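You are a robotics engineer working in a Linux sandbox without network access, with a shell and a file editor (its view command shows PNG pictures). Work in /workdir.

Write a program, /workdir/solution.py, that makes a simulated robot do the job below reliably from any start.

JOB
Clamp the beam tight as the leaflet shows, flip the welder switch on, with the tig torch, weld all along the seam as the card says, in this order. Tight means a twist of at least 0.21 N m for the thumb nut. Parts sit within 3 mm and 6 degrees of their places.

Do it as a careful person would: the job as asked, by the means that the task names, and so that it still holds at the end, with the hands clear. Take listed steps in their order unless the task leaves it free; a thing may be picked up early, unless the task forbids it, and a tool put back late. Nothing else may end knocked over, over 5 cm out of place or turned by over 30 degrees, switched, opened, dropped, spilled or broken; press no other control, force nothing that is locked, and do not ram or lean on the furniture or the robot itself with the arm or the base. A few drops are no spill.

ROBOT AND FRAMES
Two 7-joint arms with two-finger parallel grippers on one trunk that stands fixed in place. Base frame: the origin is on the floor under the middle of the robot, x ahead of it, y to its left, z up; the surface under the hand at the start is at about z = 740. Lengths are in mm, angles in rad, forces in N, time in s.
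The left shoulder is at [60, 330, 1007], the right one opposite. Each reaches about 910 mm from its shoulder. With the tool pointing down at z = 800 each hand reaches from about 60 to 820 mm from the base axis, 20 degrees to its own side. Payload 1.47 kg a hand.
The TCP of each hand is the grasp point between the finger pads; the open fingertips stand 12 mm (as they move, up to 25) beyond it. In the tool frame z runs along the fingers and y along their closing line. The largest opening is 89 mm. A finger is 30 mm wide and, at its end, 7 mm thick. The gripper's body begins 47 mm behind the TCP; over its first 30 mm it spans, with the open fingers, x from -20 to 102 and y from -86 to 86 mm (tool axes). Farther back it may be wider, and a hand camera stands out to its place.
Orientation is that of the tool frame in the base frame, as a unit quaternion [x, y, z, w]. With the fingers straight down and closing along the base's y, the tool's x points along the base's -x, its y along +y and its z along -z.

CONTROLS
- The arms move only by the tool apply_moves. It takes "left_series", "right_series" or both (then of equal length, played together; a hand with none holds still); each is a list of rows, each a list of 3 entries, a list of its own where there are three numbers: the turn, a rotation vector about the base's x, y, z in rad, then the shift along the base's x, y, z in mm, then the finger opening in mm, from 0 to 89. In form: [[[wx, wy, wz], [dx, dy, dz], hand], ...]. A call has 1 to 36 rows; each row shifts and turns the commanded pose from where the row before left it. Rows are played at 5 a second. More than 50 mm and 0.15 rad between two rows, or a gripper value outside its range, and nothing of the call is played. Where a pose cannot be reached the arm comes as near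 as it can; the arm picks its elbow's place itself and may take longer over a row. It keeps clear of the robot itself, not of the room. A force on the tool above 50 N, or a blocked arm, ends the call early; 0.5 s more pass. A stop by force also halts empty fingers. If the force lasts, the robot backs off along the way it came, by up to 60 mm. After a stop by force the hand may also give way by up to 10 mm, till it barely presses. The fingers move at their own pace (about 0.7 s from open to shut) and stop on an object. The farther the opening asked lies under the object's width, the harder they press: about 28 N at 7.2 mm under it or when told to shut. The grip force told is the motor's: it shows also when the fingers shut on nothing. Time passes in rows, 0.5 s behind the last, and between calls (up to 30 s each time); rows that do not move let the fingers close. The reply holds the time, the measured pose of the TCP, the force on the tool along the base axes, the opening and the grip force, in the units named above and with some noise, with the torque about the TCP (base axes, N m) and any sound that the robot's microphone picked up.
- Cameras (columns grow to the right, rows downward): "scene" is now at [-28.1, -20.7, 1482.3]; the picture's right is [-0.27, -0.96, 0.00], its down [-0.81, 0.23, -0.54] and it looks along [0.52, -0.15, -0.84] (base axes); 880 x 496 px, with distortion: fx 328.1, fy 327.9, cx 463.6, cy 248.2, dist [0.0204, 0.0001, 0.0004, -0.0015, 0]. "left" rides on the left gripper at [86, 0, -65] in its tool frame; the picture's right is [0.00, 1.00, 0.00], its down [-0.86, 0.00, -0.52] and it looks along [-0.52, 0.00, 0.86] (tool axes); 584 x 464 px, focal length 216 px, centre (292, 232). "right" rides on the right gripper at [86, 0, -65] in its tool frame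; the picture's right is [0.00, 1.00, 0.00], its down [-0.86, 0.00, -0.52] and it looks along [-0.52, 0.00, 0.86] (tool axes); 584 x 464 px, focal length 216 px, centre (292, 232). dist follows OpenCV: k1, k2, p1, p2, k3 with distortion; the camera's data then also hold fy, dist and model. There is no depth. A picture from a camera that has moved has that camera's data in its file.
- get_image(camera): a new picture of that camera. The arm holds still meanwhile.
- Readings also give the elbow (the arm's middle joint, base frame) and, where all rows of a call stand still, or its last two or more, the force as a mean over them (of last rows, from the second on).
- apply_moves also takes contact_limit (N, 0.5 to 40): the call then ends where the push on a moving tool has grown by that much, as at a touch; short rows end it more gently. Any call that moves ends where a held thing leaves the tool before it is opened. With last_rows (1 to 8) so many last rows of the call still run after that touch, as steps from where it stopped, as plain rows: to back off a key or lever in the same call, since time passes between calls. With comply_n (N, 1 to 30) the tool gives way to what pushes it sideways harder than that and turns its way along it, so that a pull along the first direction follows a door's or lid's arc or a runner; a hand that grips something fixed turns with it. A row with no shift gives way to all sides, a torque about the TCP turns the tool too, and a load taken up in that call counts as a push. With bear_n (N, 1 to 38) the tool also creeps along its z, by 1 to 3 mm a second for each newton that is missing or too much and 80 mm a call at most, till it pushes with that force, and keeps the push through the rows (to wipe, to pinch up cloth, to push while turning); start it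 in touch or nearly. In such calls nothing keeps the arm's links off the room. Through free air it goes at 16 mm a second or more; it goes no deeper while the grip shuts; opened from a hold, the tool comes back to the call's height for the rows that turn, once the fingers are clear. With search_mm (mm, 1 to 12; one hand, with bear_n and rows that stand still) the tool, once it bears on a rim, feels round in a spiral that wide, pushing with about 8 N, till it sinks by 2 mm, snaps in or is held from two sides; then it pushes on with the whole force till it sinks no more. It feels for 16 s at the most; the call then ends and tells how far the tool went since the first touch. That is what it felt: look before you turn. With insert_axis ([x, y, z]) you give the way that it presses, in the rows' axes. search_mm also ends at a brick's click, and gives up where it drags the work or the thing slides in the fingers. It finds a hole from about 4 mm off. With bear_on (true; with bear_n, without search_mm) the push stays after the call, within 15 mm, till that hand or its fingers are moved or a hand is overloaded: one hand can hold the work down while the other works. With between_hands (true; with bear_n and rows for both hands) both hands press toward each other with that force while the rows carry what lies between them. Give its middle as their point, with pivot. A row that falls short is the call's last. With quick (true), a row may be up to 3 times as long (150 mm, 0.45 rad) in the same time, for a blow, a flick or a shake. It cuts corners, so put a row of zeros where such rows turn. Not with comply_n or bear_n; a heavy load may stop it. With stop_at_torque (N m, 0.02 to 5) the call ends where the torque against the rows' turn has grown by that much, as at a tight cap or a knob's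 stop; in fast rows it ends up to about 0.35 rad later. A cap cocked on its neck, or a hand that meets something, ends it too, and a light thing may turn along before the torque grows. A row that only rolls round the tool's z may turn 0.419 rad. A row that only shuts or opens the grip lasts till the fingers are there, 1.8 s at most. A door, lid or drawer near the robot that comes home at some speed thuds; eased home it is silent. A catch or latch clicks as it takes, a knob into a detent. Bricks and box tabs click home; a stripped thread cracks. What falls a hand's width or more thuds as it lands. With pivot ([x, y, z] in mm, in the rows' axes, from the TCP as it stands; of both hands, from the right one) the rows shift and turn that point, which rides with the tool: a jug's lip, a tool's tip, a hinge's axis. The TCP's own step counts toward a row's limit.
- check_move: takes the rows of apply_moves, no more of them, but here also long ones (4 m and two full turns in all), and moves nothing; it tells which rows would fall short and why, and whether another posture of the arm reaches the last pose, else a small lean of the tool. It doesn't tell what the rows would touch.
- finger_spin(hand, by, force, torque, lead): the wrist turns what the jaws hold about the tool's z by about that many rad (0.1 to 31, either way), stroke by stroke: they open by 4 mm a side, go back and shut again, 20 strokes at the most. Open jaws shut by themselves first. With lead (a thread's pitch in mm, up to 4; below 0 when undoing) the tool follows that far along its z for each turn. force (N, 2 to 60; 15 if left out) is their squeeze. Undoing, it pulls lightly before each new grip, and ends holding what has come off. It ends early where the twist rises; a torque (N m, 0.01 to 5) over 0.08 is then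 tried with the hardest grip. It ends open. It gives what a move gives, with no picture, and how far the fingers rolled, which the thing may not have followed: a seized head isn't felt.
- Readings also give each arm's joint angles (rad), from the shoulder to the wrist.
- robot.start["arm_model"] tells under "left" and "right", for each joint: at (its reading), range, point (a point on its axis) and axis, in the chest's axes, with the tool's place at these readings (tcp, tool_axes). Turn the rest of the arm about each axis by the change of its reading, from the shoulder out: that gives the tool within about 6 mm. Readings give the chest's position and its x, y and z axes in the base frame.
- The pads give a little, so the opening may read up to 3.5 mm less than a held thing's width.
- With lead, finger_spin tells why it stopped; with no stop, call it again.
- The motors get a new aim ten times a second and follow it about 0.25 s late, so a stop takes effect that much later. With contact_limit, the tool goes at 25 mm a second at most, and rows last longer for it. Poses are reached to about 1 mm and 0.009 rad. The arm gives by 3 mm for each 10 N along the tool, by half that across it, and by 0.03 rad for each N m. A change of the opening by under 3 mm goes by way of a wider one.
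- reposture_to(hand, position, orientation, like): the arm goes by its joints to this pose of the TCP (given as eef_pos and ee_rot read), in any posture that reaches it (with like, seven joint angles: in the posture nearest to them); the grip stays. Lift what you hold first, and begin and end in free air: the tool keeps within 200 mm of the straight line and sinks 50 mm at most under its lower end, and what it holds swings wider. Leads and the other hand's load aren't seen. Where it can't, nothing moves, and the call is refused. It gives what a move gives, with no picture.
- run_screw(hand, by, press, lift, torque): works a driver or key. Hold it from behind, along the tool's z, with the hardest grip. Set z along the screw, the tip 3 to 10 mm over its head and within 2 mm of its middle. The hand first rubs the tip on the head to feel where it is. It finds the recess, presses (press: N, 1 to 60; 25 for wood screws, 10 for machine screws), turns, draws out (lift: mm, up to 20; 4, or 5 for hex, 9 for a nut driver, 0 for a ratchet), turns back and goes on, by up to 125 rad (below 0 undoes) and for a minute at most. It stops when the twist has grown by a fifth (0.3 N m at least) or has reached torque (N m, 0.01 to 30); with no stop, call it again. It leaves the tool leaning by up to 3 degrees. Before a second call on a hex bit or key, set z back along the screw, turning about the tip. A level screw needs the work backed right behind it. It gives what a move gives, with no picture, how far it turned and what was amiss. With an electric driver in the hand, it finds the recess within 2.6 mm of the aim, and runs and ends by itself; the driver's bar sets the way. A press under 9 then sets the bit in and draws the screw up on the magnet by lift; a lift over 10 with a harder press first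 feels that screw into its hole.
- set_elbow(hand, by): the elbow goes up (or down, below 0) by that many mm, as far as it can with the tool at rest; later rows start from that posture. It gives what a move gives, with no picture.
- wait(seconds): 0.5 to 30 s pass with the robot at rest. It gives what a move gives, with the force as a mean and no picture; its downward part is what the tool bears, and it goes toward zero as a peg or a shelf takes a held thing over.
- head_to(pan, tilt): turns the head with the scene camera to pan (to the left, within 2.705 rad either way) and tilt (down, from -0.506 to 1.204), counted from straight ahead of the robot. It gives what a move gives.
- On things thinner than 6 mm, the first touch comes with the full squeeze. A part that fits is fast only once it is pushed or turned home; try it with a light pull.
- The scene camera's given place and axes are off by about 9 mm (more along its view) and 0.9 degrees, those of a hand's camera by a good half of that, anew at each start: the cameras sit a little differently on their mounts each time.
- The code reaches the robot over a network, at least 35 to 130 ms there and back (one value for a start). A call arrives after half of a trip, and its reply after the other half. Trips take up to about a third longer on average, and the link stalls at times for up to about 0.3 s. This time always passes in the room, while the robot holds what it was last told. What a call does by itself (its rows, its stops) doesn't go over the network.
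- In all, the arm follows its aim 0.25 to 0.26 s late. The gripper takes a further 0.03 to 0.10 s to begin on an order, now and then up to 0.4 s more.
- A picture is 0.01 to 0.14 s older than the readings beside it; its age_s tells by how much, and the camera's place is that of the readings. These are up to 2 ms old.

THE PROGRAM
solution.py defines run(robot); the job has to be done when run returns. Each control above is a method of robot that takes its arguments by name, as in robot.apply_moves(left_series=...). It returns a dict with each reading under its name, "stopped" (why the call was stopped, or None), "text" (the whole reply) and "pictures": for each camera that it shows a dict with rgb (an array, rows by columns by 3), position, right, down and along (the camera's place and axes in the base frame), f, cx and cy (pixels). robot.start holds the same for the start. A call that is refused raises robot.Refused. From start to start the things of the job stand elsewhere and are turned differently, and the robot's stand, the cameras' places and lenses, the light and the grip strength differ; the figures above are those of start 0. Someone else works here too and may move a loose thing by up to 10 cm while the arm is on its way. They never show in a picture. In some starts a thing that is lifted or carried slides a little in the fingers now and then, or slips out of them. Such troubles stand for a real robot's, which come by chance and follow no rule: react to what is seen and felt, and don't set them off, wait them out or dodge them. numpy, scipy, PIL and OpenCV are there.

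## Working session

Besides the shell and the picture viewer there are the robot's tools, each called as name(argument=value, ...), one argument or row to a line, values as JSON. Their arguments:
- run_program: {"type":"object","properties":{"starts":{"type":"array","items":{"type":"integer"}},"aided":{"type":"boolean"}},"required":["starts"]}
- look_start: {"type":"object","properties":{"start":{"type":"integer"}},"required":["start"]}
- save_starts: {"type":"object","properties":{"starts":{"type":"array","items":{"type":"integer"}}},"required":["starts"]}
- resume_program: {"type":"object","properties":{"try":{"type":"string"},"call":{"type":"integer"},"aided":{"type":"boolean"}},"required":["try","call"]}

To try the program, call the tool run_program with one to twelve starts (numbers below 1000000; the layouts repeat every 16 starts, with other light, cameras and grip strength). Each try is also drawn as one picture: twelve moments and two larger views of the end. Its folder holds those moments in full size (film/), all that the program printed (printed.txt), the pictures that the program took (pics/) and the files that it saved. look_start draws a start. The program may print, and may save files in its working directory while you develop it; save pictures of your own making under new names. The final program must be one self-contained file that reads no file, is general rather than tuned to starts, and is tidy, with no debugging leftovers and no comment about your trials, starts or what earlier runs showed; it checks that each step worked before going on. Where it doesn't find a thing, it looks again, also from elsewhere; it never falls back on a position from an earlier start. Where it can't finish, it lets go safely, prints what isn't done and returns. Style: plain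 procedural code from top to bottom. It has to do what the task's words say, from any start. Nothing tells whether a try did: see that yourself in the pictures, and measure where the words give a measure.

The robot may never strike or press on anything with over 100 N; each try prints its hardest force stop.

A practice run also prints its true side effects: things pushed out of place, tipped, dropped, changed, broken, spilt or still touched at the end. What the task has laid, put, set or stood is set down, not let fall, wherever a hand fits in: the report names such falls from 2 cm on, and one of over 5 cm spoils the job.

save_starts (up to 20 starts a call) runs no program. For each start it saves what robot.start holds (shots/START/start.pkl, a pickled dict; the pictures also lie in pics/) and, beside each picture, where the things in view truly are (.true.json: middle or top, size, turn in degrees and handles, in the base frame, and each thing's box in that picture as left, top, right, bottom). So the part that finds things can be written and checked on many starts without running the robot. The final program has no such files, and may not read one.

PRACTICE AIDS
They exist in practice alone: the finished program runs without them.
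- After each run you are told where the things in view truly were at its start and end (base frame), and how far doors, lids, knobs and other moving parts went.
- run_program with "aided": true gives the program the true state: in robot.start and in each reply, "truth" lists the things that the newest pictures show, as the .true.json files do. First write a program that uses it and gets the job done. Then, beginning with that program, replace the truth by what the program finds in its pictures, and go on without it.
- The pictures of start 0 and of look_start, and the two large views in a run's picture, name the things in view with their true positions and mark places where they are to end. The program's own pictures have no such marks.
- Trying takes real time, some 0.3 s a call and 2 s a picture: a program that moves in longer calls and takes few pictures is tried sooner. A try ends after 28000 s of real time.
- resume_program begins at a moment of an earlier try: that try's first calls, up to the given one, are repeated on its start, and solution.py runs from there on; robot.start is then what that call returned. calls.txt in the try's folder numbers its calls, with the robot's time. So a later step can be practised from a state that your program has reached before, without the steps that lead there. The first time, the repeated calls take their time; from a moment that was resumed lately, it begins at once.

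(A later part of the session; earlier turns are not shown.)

View /workdir/v/sc0.png

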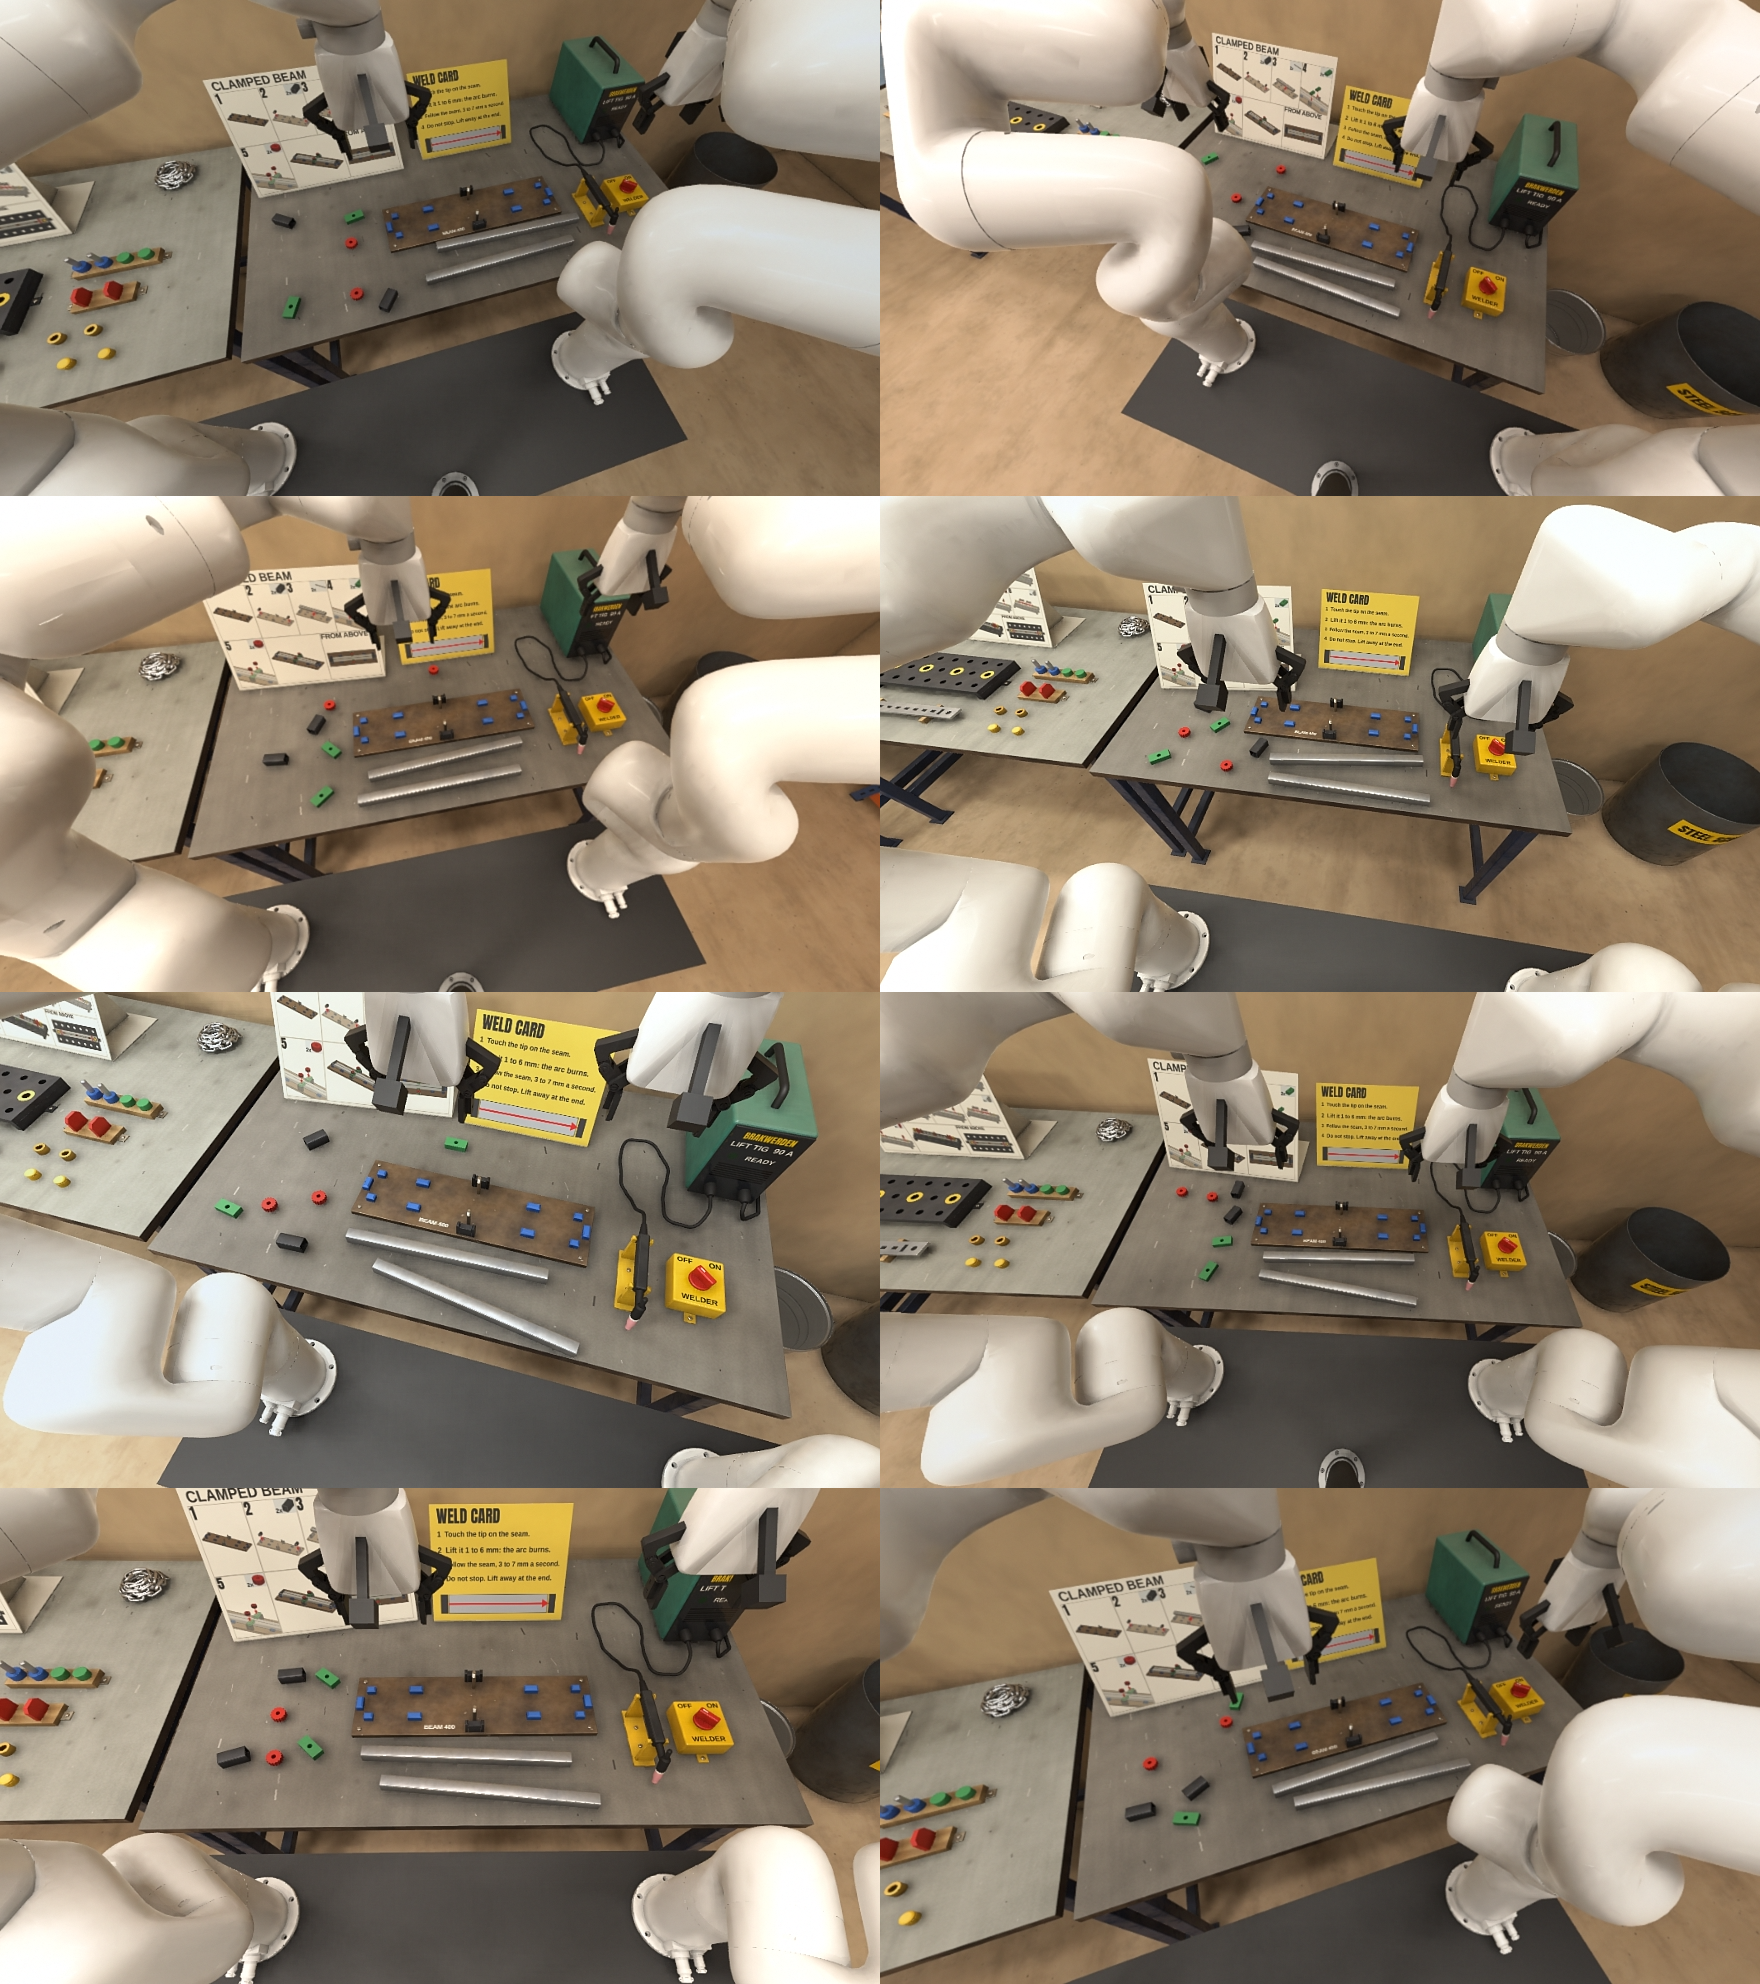

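```bash
cd /workdir; mkdir -p dev; cat > dev/xlib.py <<'E'
import numpy as np, cv2, pickle, math
from scipy.spatial.transform import Rotation as Rot
S={}
DOWN=np.diag([-1.,1,-1])
def Rz(a): return Rot.from_rotvec([0,0,a]).as_matrix()
def Ry(a): return Rot.from_rotvec([0,a,0]).as_matrix()
def Rx(a): return Rot.from_rotvec([a,0,0]).as_matrix()
def init(robot):
    S['robot']=robot; S['r']=robot.start; S['g']={'left':89,'right':89}
def pos(h): return np.array(S['r'][h+'_eef_pos'],float)
def rot(h): return Rot.from_quat(S['r'][h+'_ee_rot']).as_matrix()
def play(h,rows,**k):
    r=S['robot'].apply_moves(**{h+'_series':rows},**k); S['r']=r
    if r['stopped']: print('STOP',r['stopped'])
    return r
def go(h,p,R=None,g=None,step=45,**k):
    if g is not None: S['g'][h]=g
    d=np.array(p,float)-pos(h)
    w=np.zeros(3) if R is None else Rot.from_matrix(R@rot(h).T).as_rotvec()
    n=max(1,math.ceil(np.linalg.norm(d)/step),math.ceil(np.linalg.norm(w)/.14))
    rows=[[list(w/n),list(d/n),S['g'][h]]]*n
    for i in range(0,n,36):
        r=play(h,rows[i:i+36],**k)
        if r['stopped']: break
    print('go',h,np.round(p,1),'err',np.round(pos(h)-p,1),None if R is None else np.round(Rot.from_matrix(R@rot(h).T).as_rotvec(),3),'t',r['time'],'F',r[h+'_wrist_force'],'w',r[h+'_grip_width'])
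    return r
def camgo(h,c,R):
    return go(h,np.array(c)-R@np.array([86,0,-65.]),R)
def snap(cam,name):
    r=S['robot'].get_image(camera=cam)
    p=r['pictures'][cam]
    pickle.dump((p,{k:v for k,v in S['r'].items() if k!='pictures'},r.get('truth')),open(name+'.pkl','wb'))
    cv2.imwrite(name+'.png',p['rgb'][:,:,::-1])
    return r
E
cat dev/xlib.py > solution.py; cat >> solution.py <<'E'
def run(robot):
    init(robot)
    J=np.array([465,-20,740.])
    r=go('right',[380,-420,1100]); print(r['text']); print(r.keys(), r['pictures'].keys())
    R=Ry(-0.45)@DOWN
    for i,(dx,dy,dz) in enumerate([(60,340,330),(150,230,310),(150,340,310),(150,450,310),(100,230,200),(100,340,200),(100,450,200),(60,-70,270)]):
        camgo('left',J+[dx,dy,dz],R); r=snap('left',f'leaf{i}')
    print(r['text'],r.keys())
    R=Ry(0.54)@DOWN
    for i,(dx,dy,dz) in enumerate([(0,0,300),(0,0,190),(0,190,170),(0,-190,170),(-60,370,200)]):
        camgo('left',J+[dx,dy,dz],R); snap('left',f'jig{i}')
    go('left',[380,400,1100],DOWN)
    for i,(dx,dy,dz) in enumerate([(-80,-325,260),(-65,-440,220)]):
        camgo('right',J+[dx,dy,dz],R); snap('right',f'tor{i}')
    go('right',[380,-500,1100],DOWN)
    snap('scene','sc')
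E
```

```text
(no output)
```

run_program(
  starts=[6],
  aided=true,
)

```text
start 6: the program ran to its end; ended at 36 s after 34 calls; force stops 2, the hardest at 54 N; side effects: none; picture: runs/002_start6/film.png
truly, at the start (base frame, mm): long box tube middle [271.0, -44.0, 752.0], turned -96.0 degrees; run-off piece middle [541.0, 369.0, 752.0], turned -83.0 degrees; clamp strap middle [368.0, 301.0, 747.0], turned 137.0 degrees; long box tube middle [344.0, -2.0, 752.0], turned -93.0 degrees; run-off piece middle [345.0, 442.0, 752.0], turned 108.0 degrees; clamp strap middle [538.0, 294.0, 747.0], turned -39.0 degrees; thumb nut middle [344.0, 365.0, 748.0], turned -80.0 degrees; thumb nut middle [443.0, 377.0, 748.0], turned 73.0 degrees; welder switch middle [400.0, -460.0, 791.0], turned to 0.0 degrees (shut 0.0, open 90.0); tig torch middle [374.0, -345.0, 804.0], turned 0.0 degrees; beam jig middle [465.0, -20.0, 772.0], turned -90.0 degrees
truly, at the end (base frame, mm): long box tube middle [271.0, -44.0, 752.0], turned -96.0 degrees; run-off piece middle [541.0, 369.0, 752.0], turned -83.0 degrees; clamp strap middle [368.0, 301.0, 747.0], turned 137.0 degrees; long box tube middle [344.0, -2.0, 752.0], turned -93.0 degrees; run-off piece middle [345.0, 442.0, 752.0], turned 108.0 degrees; clamp strap middle [538.0, 294.0, 747.0], turned -39.0 degrees; thumb nut middle [344.0, 365.0, 748.0], turned -80.0 degrees; thumb nut middle [443.0, 377.0, 748.0], turned 73.0 degrees; welder switch middle [400.0, -460.0, 791.0], turned to 0.0 degrees (shut 0.0, open 90.0); tig torch middle [374.0, -345.0, 804.0], turned 0.0 degrees; beam jig middle [465.0, -20.0, 772.0], turned -90.0 degrees; weld card middle [789.0, -80.0, 847.0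], turned -90.0 degrees; leaflet middle [773.0, 331.0, 873.0], turned -81.0 degrees; tig lead middle [625.0, -376.0, 755.0]
truly, parts that move: welder switch turns from 0 (shut) to 90 (open) degrees: 0 at the start, 0 to 0 on the way, 0 at the end
ft_elbow', 'right_eef_pos', 'right_ee_rot', 'right_wrist_force', 'right_wrist_torque', 'right_grip_width', 'right_grip_force', 'right_joint angles', 'right_elbow', "right joints allow a turn about the tool's z of", 'chest position', 'chest axes', 'head pan, tilt', 'truth', 'pictures']) dict_keys([])
go left [ 630.7  320.  1048.9] err [ 0.1 -0.7  0.7] [-0.    -0.004  0.002] t 4.4 F [-0.3, 0.1, 0.2] w 88.9
go left [ 720.7  210.  1028.9] err [0.4 1.  0.2] [-0.    -0.     0.002] t 6.9 F [0.1, 0.0, 1.2] w 88.9
go left [ 720.7  320.  1028.9] err [ 0.1 -2.1 -0.1] [-0.001  0.002 -0.004] t 9.0 F [0.2, -0.3, 0.7] w 88.9
go left [ 720.7  430.  1028.9] err [-0.7  1.3 -0.6] [ 0. -0.  0.] t 10.4 F [-0.3, 1.0, -1.2] w 88.9
go left [670.7 210.  918.9] err [-0.9  0.2 -1.3] [-0.002  0.002 -0.002] t 12.4 F [-0.1, 0.3, 0.5] w 88.9
go left [670.7 320.  918.9] err [ 0.9 -1.4  1.6] [0.002 0.002 0.   ] t 13.8 F [0.7, 1.0, 0.0] w 88.9
go left [670.7 430.  918.9] err [ 1.1  1.8 -0.7] [ 0.003 -0.     0.003] t 15.2 F [-0.4, 0.2, 0.0] w 88.9
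go left [630.7 -90.  988.9] err [ 2.2 22.  -1.3] [ 0.002 -0.    -0.002] t 19.3 F [-0.4, -0.7, -0.7] w 88.9
taken dict_keys(['stopped', 'text', 'taken', 'truth', 'pictures'])
go left [505.3 -20.  940. ] err [108.4 -39.   41. ] [ 0.002  0.837 -0.009] t 20.4 F [0.4, 0.6, -0.5] w 88.9
go left [505.3 -20.  830. ] err [30.8 -8.8 40.7] [-0.004  0.231 -0.005] t 22.1 F [0.5, -0.6, -0.2] w 88.9
go left [505.3 170.  810. ] err [-0.2 -1.2  1.2] [ 0.004  0.002 -0.001] t 24.6 F [-0.1, 0.4, 0.2] w 88.9
go left [ 505.3 -210.   810. ] err [  1.  195.4   0.3] [ 0.003  0.002 -0.003] t 27.1 F [-0.6, 0.8, 0.5] w 88.9
STOP stopped in row 3 (left hand): the force on the tool passed its limit at 50 N (the readings are from after the stop); the commanded pose is now the measured one
go left [445.3 350.  840. ] err [  56.8 -329.   -26.9] [ 0.005  0.003 -0.004] t 28.2 F [-0.4, -1.4, -0.2] w 88.9
STOP stopped in row 2 (left hand): the force on the tool passed its limit at 54 N (the readings are from after the stop); the commanded pose is now the measured one
go left [ 380  400 1100] err [ 119.2 -379.2 -285.8] [ 0.012 -0.516 -0.006] t 29.2 F [0.4, -1.9, -0.8] w 88.9
go right [ 425.3 -345.   900. ] err [-0.5  0.  -0. ] [ 0.002 -0.009  0.001] t 30.8 F [0.5, 0.3, 0.5] w 88.8
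go right [ 440.3 -460.   860. ] err [-0.5 -0.6 -0. ] [0.001 0.006 0.002] t 32.9 F [-0.1, -0.3, 0.2] w 88.8
go right [ 380 -500 1100] err [0.7 0.5 0.4] [ 0.004 -0.002 -0.006] t 35.6 F [-0.5, 0.2, 1.0] w 88.8
```

```bash
cd /workdir/runs/002_start6; ls . film pics; head -40 printed.txt; cat calls.txt | head -50; python3 -c "
from PIL import Image
im=Image.new('RGB',(584*3,464*3))
for i in range(8):
    im.paste(Image.open(f'leaf{i}.png').rotate(180),((i%3)*584,(i//3)*464))
im.save('/workdir/v/a.png')
"
```

```text
.:
calls.txt
film
film.png
jig0.pkl
jig0.png
jig1.pkl
jig1.png
jig2.pkl
jig2.png
jig3.pkl
jig3.png
jig4.pkl
jig4.png
leaf0.pkl
leaf0.png
leaf1.pkl
leaf1.png
leaf2.pkl
leaf2.png
leaf3.pkl
leaf3.png
leaf4.pkl
leaf4.png
leaf5.pkl
leaf5.png
leaf6.pkl
leaf6.png
leaf7.pkl
leaf7.png
pics
printed.txt
sc.pkl
sc.png
solution.py
tor0.pkl
tor0.png
tor1.pkl
tor1.png

film:
00_0s.png
01_7s.png
02_7s.png
03_12s.png
04_19s.png
05_19s.png
06_25s.png
07_25s.png
08_31s.png
09_36s.png
10_36s.png
11_36s.png

pics:
000_left.json
000_left.png
000_right.json
000_right.png
000_scene.json
000_scene.png
003_left.json
003_left.png
006_left.json
006_left.png
008_left.json
008_left.png
010_left.json
010_left.png
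013_left.json
013_left.png
015_left.json
015_left.png
017_left.json
017_left.png
020_left.json
020_left.png
022_left.json
022_left.png
024_left.json
024_left.png
027_left.json
027_left.png
029_left.json
029_left.png
031_left.json
031_left.png
035_right.json
035_right.png
037_right.json
037_right.png
039_scene.json
039_scene.png
go right [ 380 -420 1100] err [-0.7 -0.8 -0.6] None t 1.4 F [0.4, 0.3, 0.2] w 88.8
time: 1.4
left_eef_pos: [378.7, 99.8, 1092.2]
left_ee_rot: [-0.001, 1.0, 0.0, 0.0]
left_wrist_force: [-0.4, -0.4, 0.0]
left_wrist_torque: [0.0, -0.01, 0.03]
left_grip_width: 88.9
left_grip_force: 0.1
left_joint angles: [0.677, -0.284, -0.044, 1.976, -0.012, 1.45, -2.503]
left_elbow: [33.4, 353.3, 1302.9]
right_eef_pos: [379.3, -420.8, 1099.4]
right_ee_rot: [-0.001, 1.0, 0.002, 0.0]
right_wrist_force: [0.4, 0.3, 0.2]
right_wrist_torque: [-0.06, 0.02, -0.01]
right_grip_width: 88.8
right_grip_force: 0.1
right_joint angles: [1.185, -0.998, -0.798, 2.056, -0.672, 1.84, -2.676]
right_elbow: [9.9, -554.2, 1195.4]
right joints allow a turn about the tool's z of: [6.283, -1.047]
chest position: [-0.0, -0.0, 1007.1]
chest axes: [[1.0, -0.0001, 0.0], [0.0001, 1.0, -0.0001], [0.0, 0.0001, 1.0]]
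head pan, tilt: [-0.01, 1.051]
dict_keys(['stopped', 'text', 'time', 'left_eef_pos', 'left_ee_rot', 'left_wrist_force', 'left_wrist_torque', 'left_grip_width', 'left_grip_force', 'left_joint angles', 'left_elbow', 'right_eef_pos', 'right_ee_rot', 'right_wrist_force', 'right_wrist_torque', 'right_grip_width', 'right_grip_force', 'right_joint angles', 'right_elbow', "right joints allow a turn about the tool's z of", 'chest position', 'chest axes', 'head pan, tilt', 'truth', 'pictures']) dict_keys([])
go left [ 630.7  320.  1048.9] err [ 0.1 -0.7  0.7] [-0.    -0.004  0.002] t 4.4 F [-0.3, 0.1, 0.2] w 88.9
go left [ 720.7  210.  1028.9] err [0.4 1.  0.2] [-0.    -0.     0.002] t 6.9 F [0.1, 0.0, 1.2] w 88.9
go left [ 720.7  320.  1028.9] err [ 0.1 -2.1 -0.1] [-0.001  0.002 -0.004] t 9.0 F [0.2, -0.3, 0.7] w 88.9
go left [ 720.7  430.  1028.9] err [-0.7  1.3 -0.6] [ 0. -0.  0.] t 10.4 F [-0.3, 1.0, -1.2] w 88.9
go left [670.7 210.  918.9] err [-0.9  0.2 -1.3] [-0.002  0.002 -0.002] t 12.4 F [-0.1, 0.3, 0.5] w 88.9
go left [670.7 320.  918.9] err [ 0.9 -1.4  1.6] [0.002 0.002 0.   ] t 13.8 F [0.7, 1.0, 0.0] w 88.9
go left [670.7 430.  918.9] err [ 1.1  1.8 -0.7] [ 0.003 -0.     0.003] t 15.2 F [-0.4, 0.2, 0.0] w 88.9
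go left [630.7 -90.  988.9] err [ 2.2 22.  -1.3] [ 0.002 -0.    -0.002] t 19.3 F [-0.4, -0.7, -0.7] w 88.9
taken dict_keys(['stopped', 'text', 'taken', 'truth', 'pictures'])
go left [505.3 -20.  940. ] err [108.4 -39.   41. ] [ 0.002  0.837 -0.009] t 20.4 F [0.4, 0.6, -0.5] w 88.9
go left [505.3 -20.  830. ] err [30.8 -8.8 40.7] [-0.004  0.231 -0.005] t 22.1 F [0.5, -0.6, -0.2] w 88.9
go left [505.3 170.  810. ] err [-0.2 -1.2  1.2] [ 0.004  0.002 -0.001] t 24.6 F [-0.1, 0.4, 0.2] w 88.9
go left [ 505.3 -210.   810. ] err [  1.  195.4   0.3] [ 0.003  0.002 -0.003] t 27.1 F [-0.6, 0.8, 0.5] w 88.9
STOP stopped in row 3 (left hand): the force on the tool passed its limit at 50 N (the readings are from after the stop); the commanded pose is now the measured one
go left [445.3 350.  840. ] err [  56.8 -329.   -26.9] [ 0.005  0.003 -0.004] t 28.2 F [-0.4, -1.4, -0.2] w 88.9
STOP stopped in row 2 (left hand): the force on the tool passed its limit at 54 N (the readings are from after the stop); the commanded pose is now the measured one
go left [ 380  400 1100] err [ 119.2 -379.2 -285.8] [ 0.012 -0.516 -0.006] t 29.2 F [0.4, -1.9, -0.8] w 88.9
1 1.4 s apply_moves
2 4.4 s apply_moves
3 4.5 s get_image
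4 6.9 s apply_moves
5 7.0 s get_image
6 9.0 s apply_moves
7 9.1 s get_image
8 10.4 s apply_moves
9 10.5 s get_image
10 12.4 s apply_moves
11 12.4 s get_image
12 13.8 s apply_moves
13 13.9 s get_image
14 15.2 s apply_moves
15 15.3 s get_image
16 19.3 s apply_moves
17 19.4 s get_image
18 20.4 s apply_moves
19 20.5 s get_image
20 22.1 s apply_moves
21 22.2 s get_image
22 24.6 s apply_moves
23 24.7 s get_image
24 27.1 s apply_moves
25 27.1 s get_image
26 28.2 s apply_moves
27 28.3 s get_image
28 29.2 s apply_moves
29 30.8 s apply_moves
30 30.9 s get_image
31 32.9 s apply_moves
32 33.0 s get_image
33 35.6 s apply_moves
34 35.7 s get_image
```

View /workdir/v/a.png

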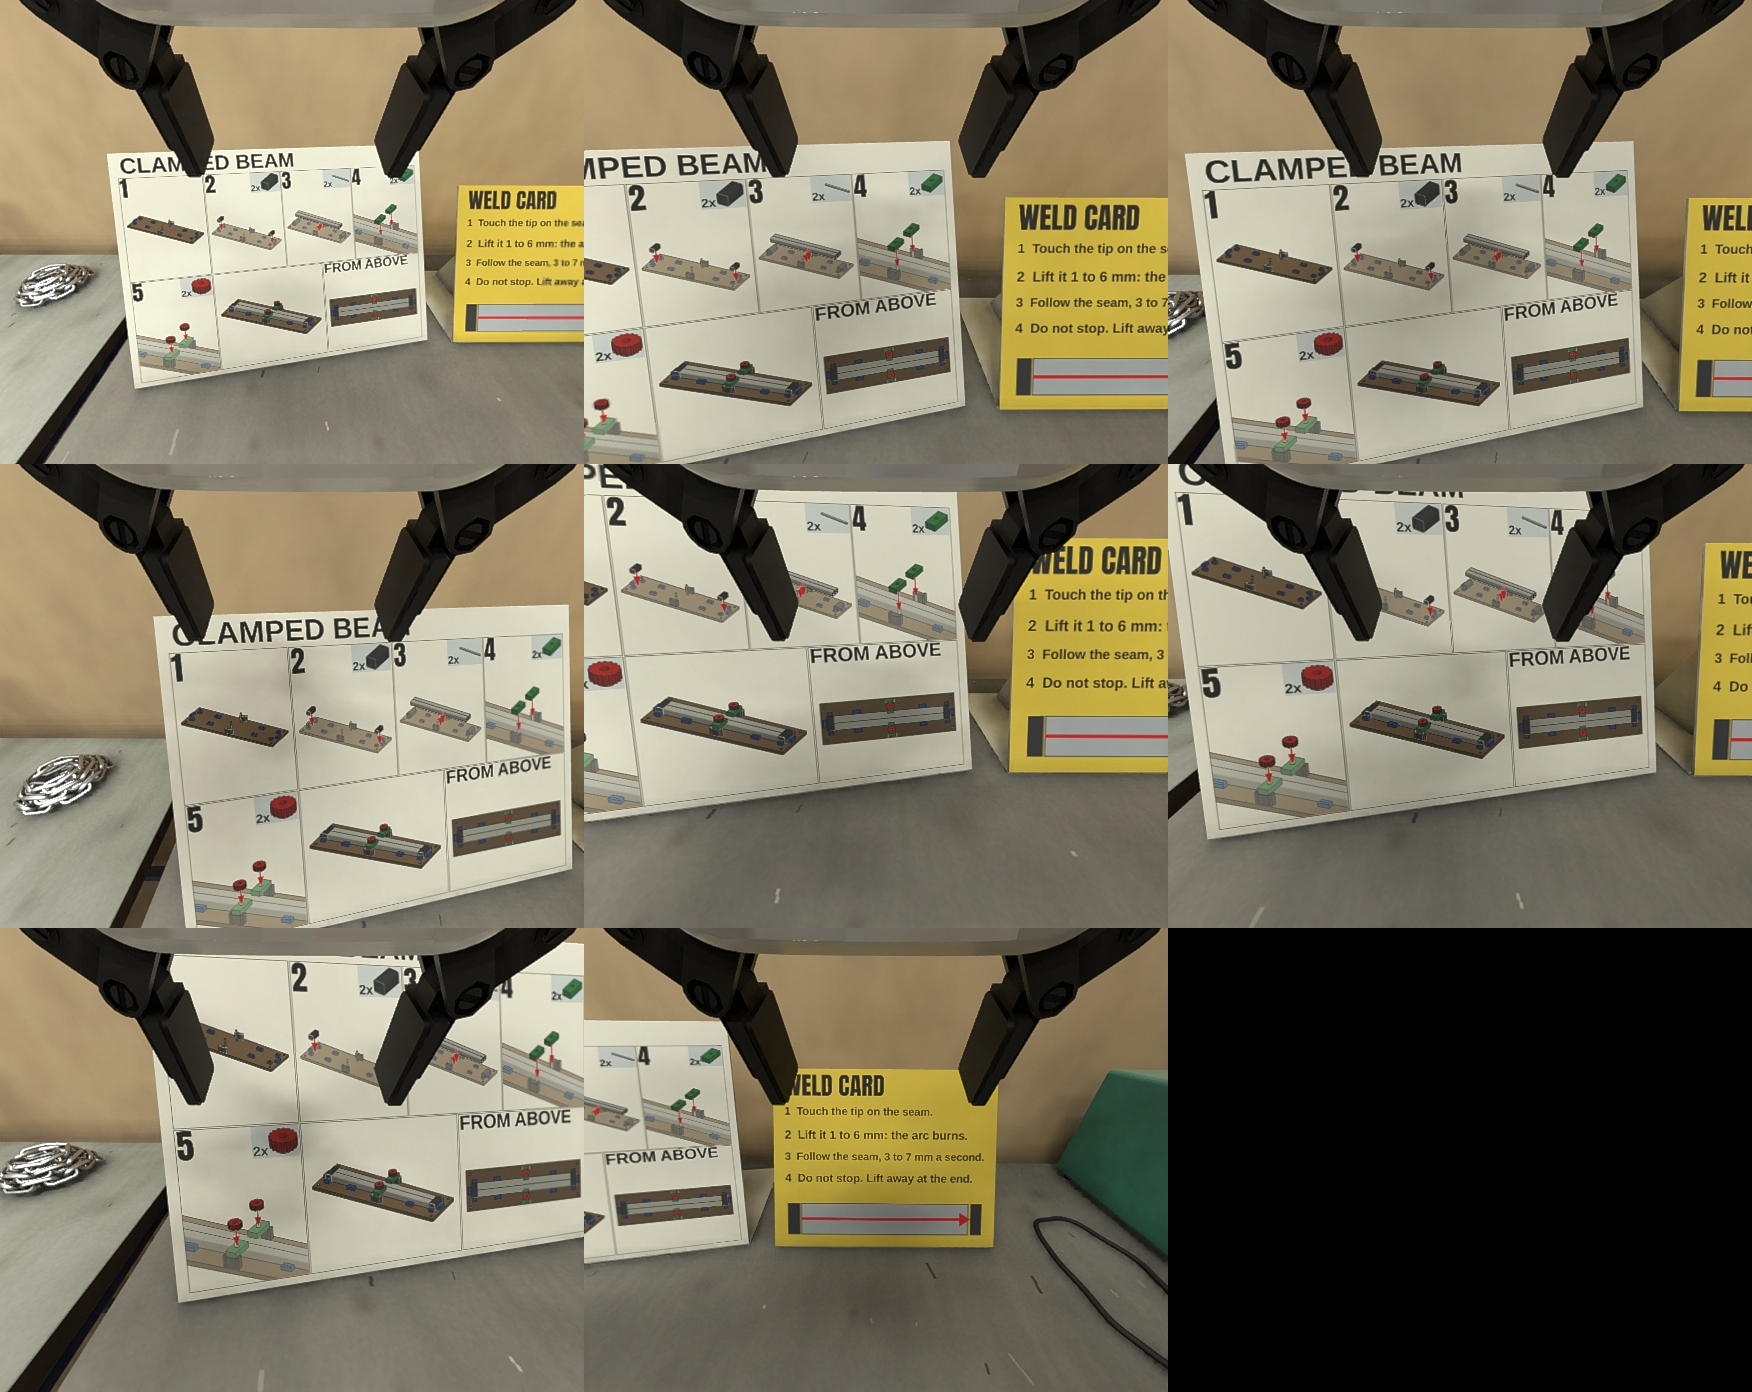

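View /workdir/runs/002_start6/film.png

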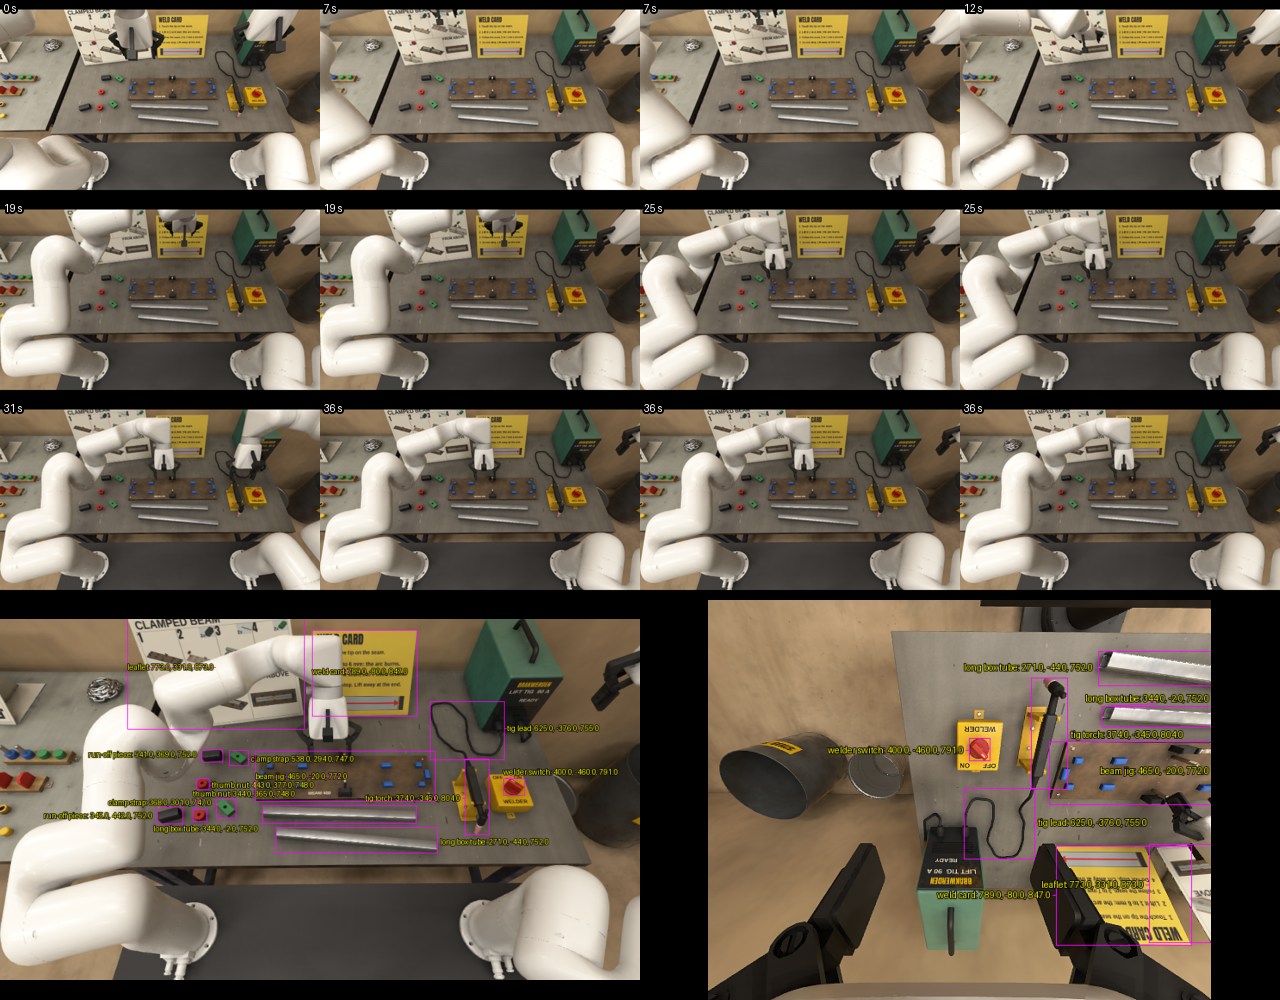

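```bash
cd /workdir/runs/002_start6; python3 -c "
from PIL import Image
import pickle
im=Image.new('RGB',(584*3,464*2))
for i,n in enumerate(['jig1','jig2','jig3','jig4','tor0','tor1']):
    im.paste(Image.open(f'{n}.png').rotate(180),((i%3)*584,(i//3)*464))
im.save('/workdir/v/a.png')
for n in ['leaf7','jig0','jig1','jig3']:
    p,r,t=pickle.load(open(n+'.pkl','rb'))
    print([l for l in r['text'].split('\n') if not l.startswith(('right','chest','head'))])
print(t)
"
```

```text
['time: 19.3', 'left_eef_pos: [632.9, -68.0, 987.6]', 'left_ee_rot: [-0.001, 0.975, -0.001, 0.223]', 'left_wrist_force: [-0.4, -0.7, -0.7]', 'left_wrist_torque: [0.01, -0.02, -0.01]', 'left_grip_width: 88.9', 'left_grip_force: 0.0', 'left_joint angles: [3.051, -1.101, -1.613, 1.318, -1.531, 1.496, -1.902]', 'left_elbow: [326.3, 303.2, 1136.2]', 'left hand out of reach, approached as far as the arm can: row 12 (row 12: joint 1 at its end (1 is at the shoulder); short by 24.0 mm and 0.0 rad)', "left joints allow a turn about the tool's z of: [1.047, -4.887]"]
['time: 20.4', 'left_eef_pos: [613.7, -59.0, 981.0]', 'left_ee_rot: [-0.004, 0.989, -0.002, 0.148]', 'left_wrist_force: [0.4, 0.6, -0.5]', 'left_wrist_torque: [-0.04, 0.01, 0.01]', 'left_grip_width: 88.9', 'left_grip_force: 0.1', 'left_joint angles: [3.058, -1.152, -1.541, 1.26, -1.454, 1.611, -1.948]', 'left_elbow: [330.1, 301.5, 1127.1]', 'left hand out of reach, approached as far as the arm can: row 2 (row 2: joint 1 at its end (1 is at the shoulder); short by 14.0 mm and 0.087 rad)', "left joints allow a turn about the tool's z of: [1.047, -4.887]"]
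['time: 22.1', 'left_eef_pos: [536.1, -28.8, 870.7]', 'left_ee_rot: [-0.003, 0.988, 0.001, -0.154]', 'left_wrist_force: [0.5, -0.6, -0.2]', 'left_wrist_torque: [-0.02, 0.03, -0.01]', 'left_grip_width: 88.9', 'left_grip_force: 0.2', 'left_joint angles: [3.063, -1.304, -1.644, 1.145, -1.025, 1.763, -2.04]', 'left_elbow: [349.4, 301.2, 1083.1]', 'left hand out of reach, approached as far as the arm can: row 5 (row 5: joint 1 at its end (1 is at the shoulder); short by 21.0 mm and 0.087 rad)', "left joints allow a turn about the tool's z of: [1.047, -5.061]"]
['time: 27.1', 'left_eef_pos: [506.3, -14.6, 810.3]', 'left_ee_rot: [-0.001, 0.964, -0.002, -0.266]', 'left_wrist_force: [-0.6, 0.8, 0.5]', 'left_wrist_torque: [0.0, 0.02, 0.01]', 'left_grip_width: 88.9', 'left_grip_force: 0.0', 'left_joint angles: [3.053, -1.477, -1.618, 1.107, -0.995, 1.84, -2.059]', 'left_elbow: [354.3, 303.6, 1032.1]', 'left hand out of reach, approached as far as the arm can: row 5 (row 5: joint 1 at its end (1 is at the shoulder); short by 25.0 mm and 0.0 rad)', "left joints allow a turn about the tool's z of: [1.047, -5.061]"]
[{'name': 'long box tube', 'centre': [271.0, -44.0, 752.0], 'size': [400.0, 25.0, 25.0], 'yaw': -96.0, 'tilt': 0, 'foot_top_z': [740.0, 765.0]}, {'name': 'run-off piece', 'centre': [541.0, 369.0, 752.0], 'size': [50.0, 25.0, 25.0], 'yaw': -83.0, 'tilt': 0, 'foot_top_z': [740.0, 765.0]}, {'name': 'clamp strap', 'centre': [368.0, 301.0, 747.0], 'size': [24.0, 50.0, 14.0], 'yaw': 137.0, 'tilt': 0, 'foot_top_z': [740.0, 754.0]}, {'name': 'long box tube', 'centre': [344.0, -2.0, 752.0], 'size': [400.0, 25.0, 25.0], 'yaw': -93.0, 'tilt': 0, 'foot_top_z': [740.0, 765.0]}, {'name': 'run-off piece', 'centre': [345.0, 442.0, 752.0], 'size': [50.0, 25.0, 25.0], 'yaw': 108.0, 'tilt': 0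, 'foot_top_z': [740.0, 765.0]}, {'name': 'clamp strap', 'centre': [538.0, 294.0, 747.0], 'size': [24.0, 50.0, 14.0], 'yaw': -39.0, 'tilt': 0, 'foot_top_z': [740.0, 754.0]}, {'name': 'thumb nut', 'centre': [344.0, 365.0, 748.0], 'size': [29.0, 29.0, 17.0], 'yaw': -80.0, 'tilt': 0, 'foot_top_z': [740.0, 757.0]}, {'name': 'thumb nut', 'centre': [443.0, 377.0, 748.0], 'size': [29.0, 29.0, 17.0], 'yaw': 73.0, 'tilt': 0, 'foot_top_z': [740.0, 757.0]}, {'name': 'welder switch', 'centre': [400.0, -460.0, 791.0], 'handles': [[400.0, -460.0, 798.0]], 'moves': 'turns', 'axis': [0.0, 0.0, -1.0], 'pivot': [400.0, -460.0, 780.0], 'now': 0.0, 'shut_open': [0.0, 90.0]}, {'name': 'tig torch', 'centre': [374.0, -345.0, 804.0], 'size': [194.0, 20.0, 90.0], 'yaw': 0.0, 'tilt': 0, 'foot_top_z': [759.0, 849.0], 'handles': [[387.0, -345.0, 816.0]]}, {'name': 'beam jig', 'centre': [465.0, -20.0, 772.0], 'size': [490.0, 144.0, 65.0], 'yaw': -90.0, 'tilt': 0, 'foot_top_z': [740.0, 805.0]}, {'name': 'weld card', 'centre': [789.0, -80.0, 847.0], 'size': [300.0, 163.0, 213.0], 'yaw': -90.0, 'tilt': 0, 'foot_top_z': [740.0, 953.0]}, {'name': 'tig lead', 'centre': [625.0, -376.0, 755.0], 'corners': [[472.0, -345.0, 816.0], [548.0, -473.0, 766.0], [756.0, -378.0, 743.0], [748.0, -314.0, 743.0]], 'top_z': 816.0}, {'name': 'leaflet', 'centre': [773.0, 331.0, 873.0], 'size': [420.0, 193.0, 265.0], 'yaw': -81.0, 'tilt': 0, 'foot_top_z': [740.0, 1005.0]}]
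```

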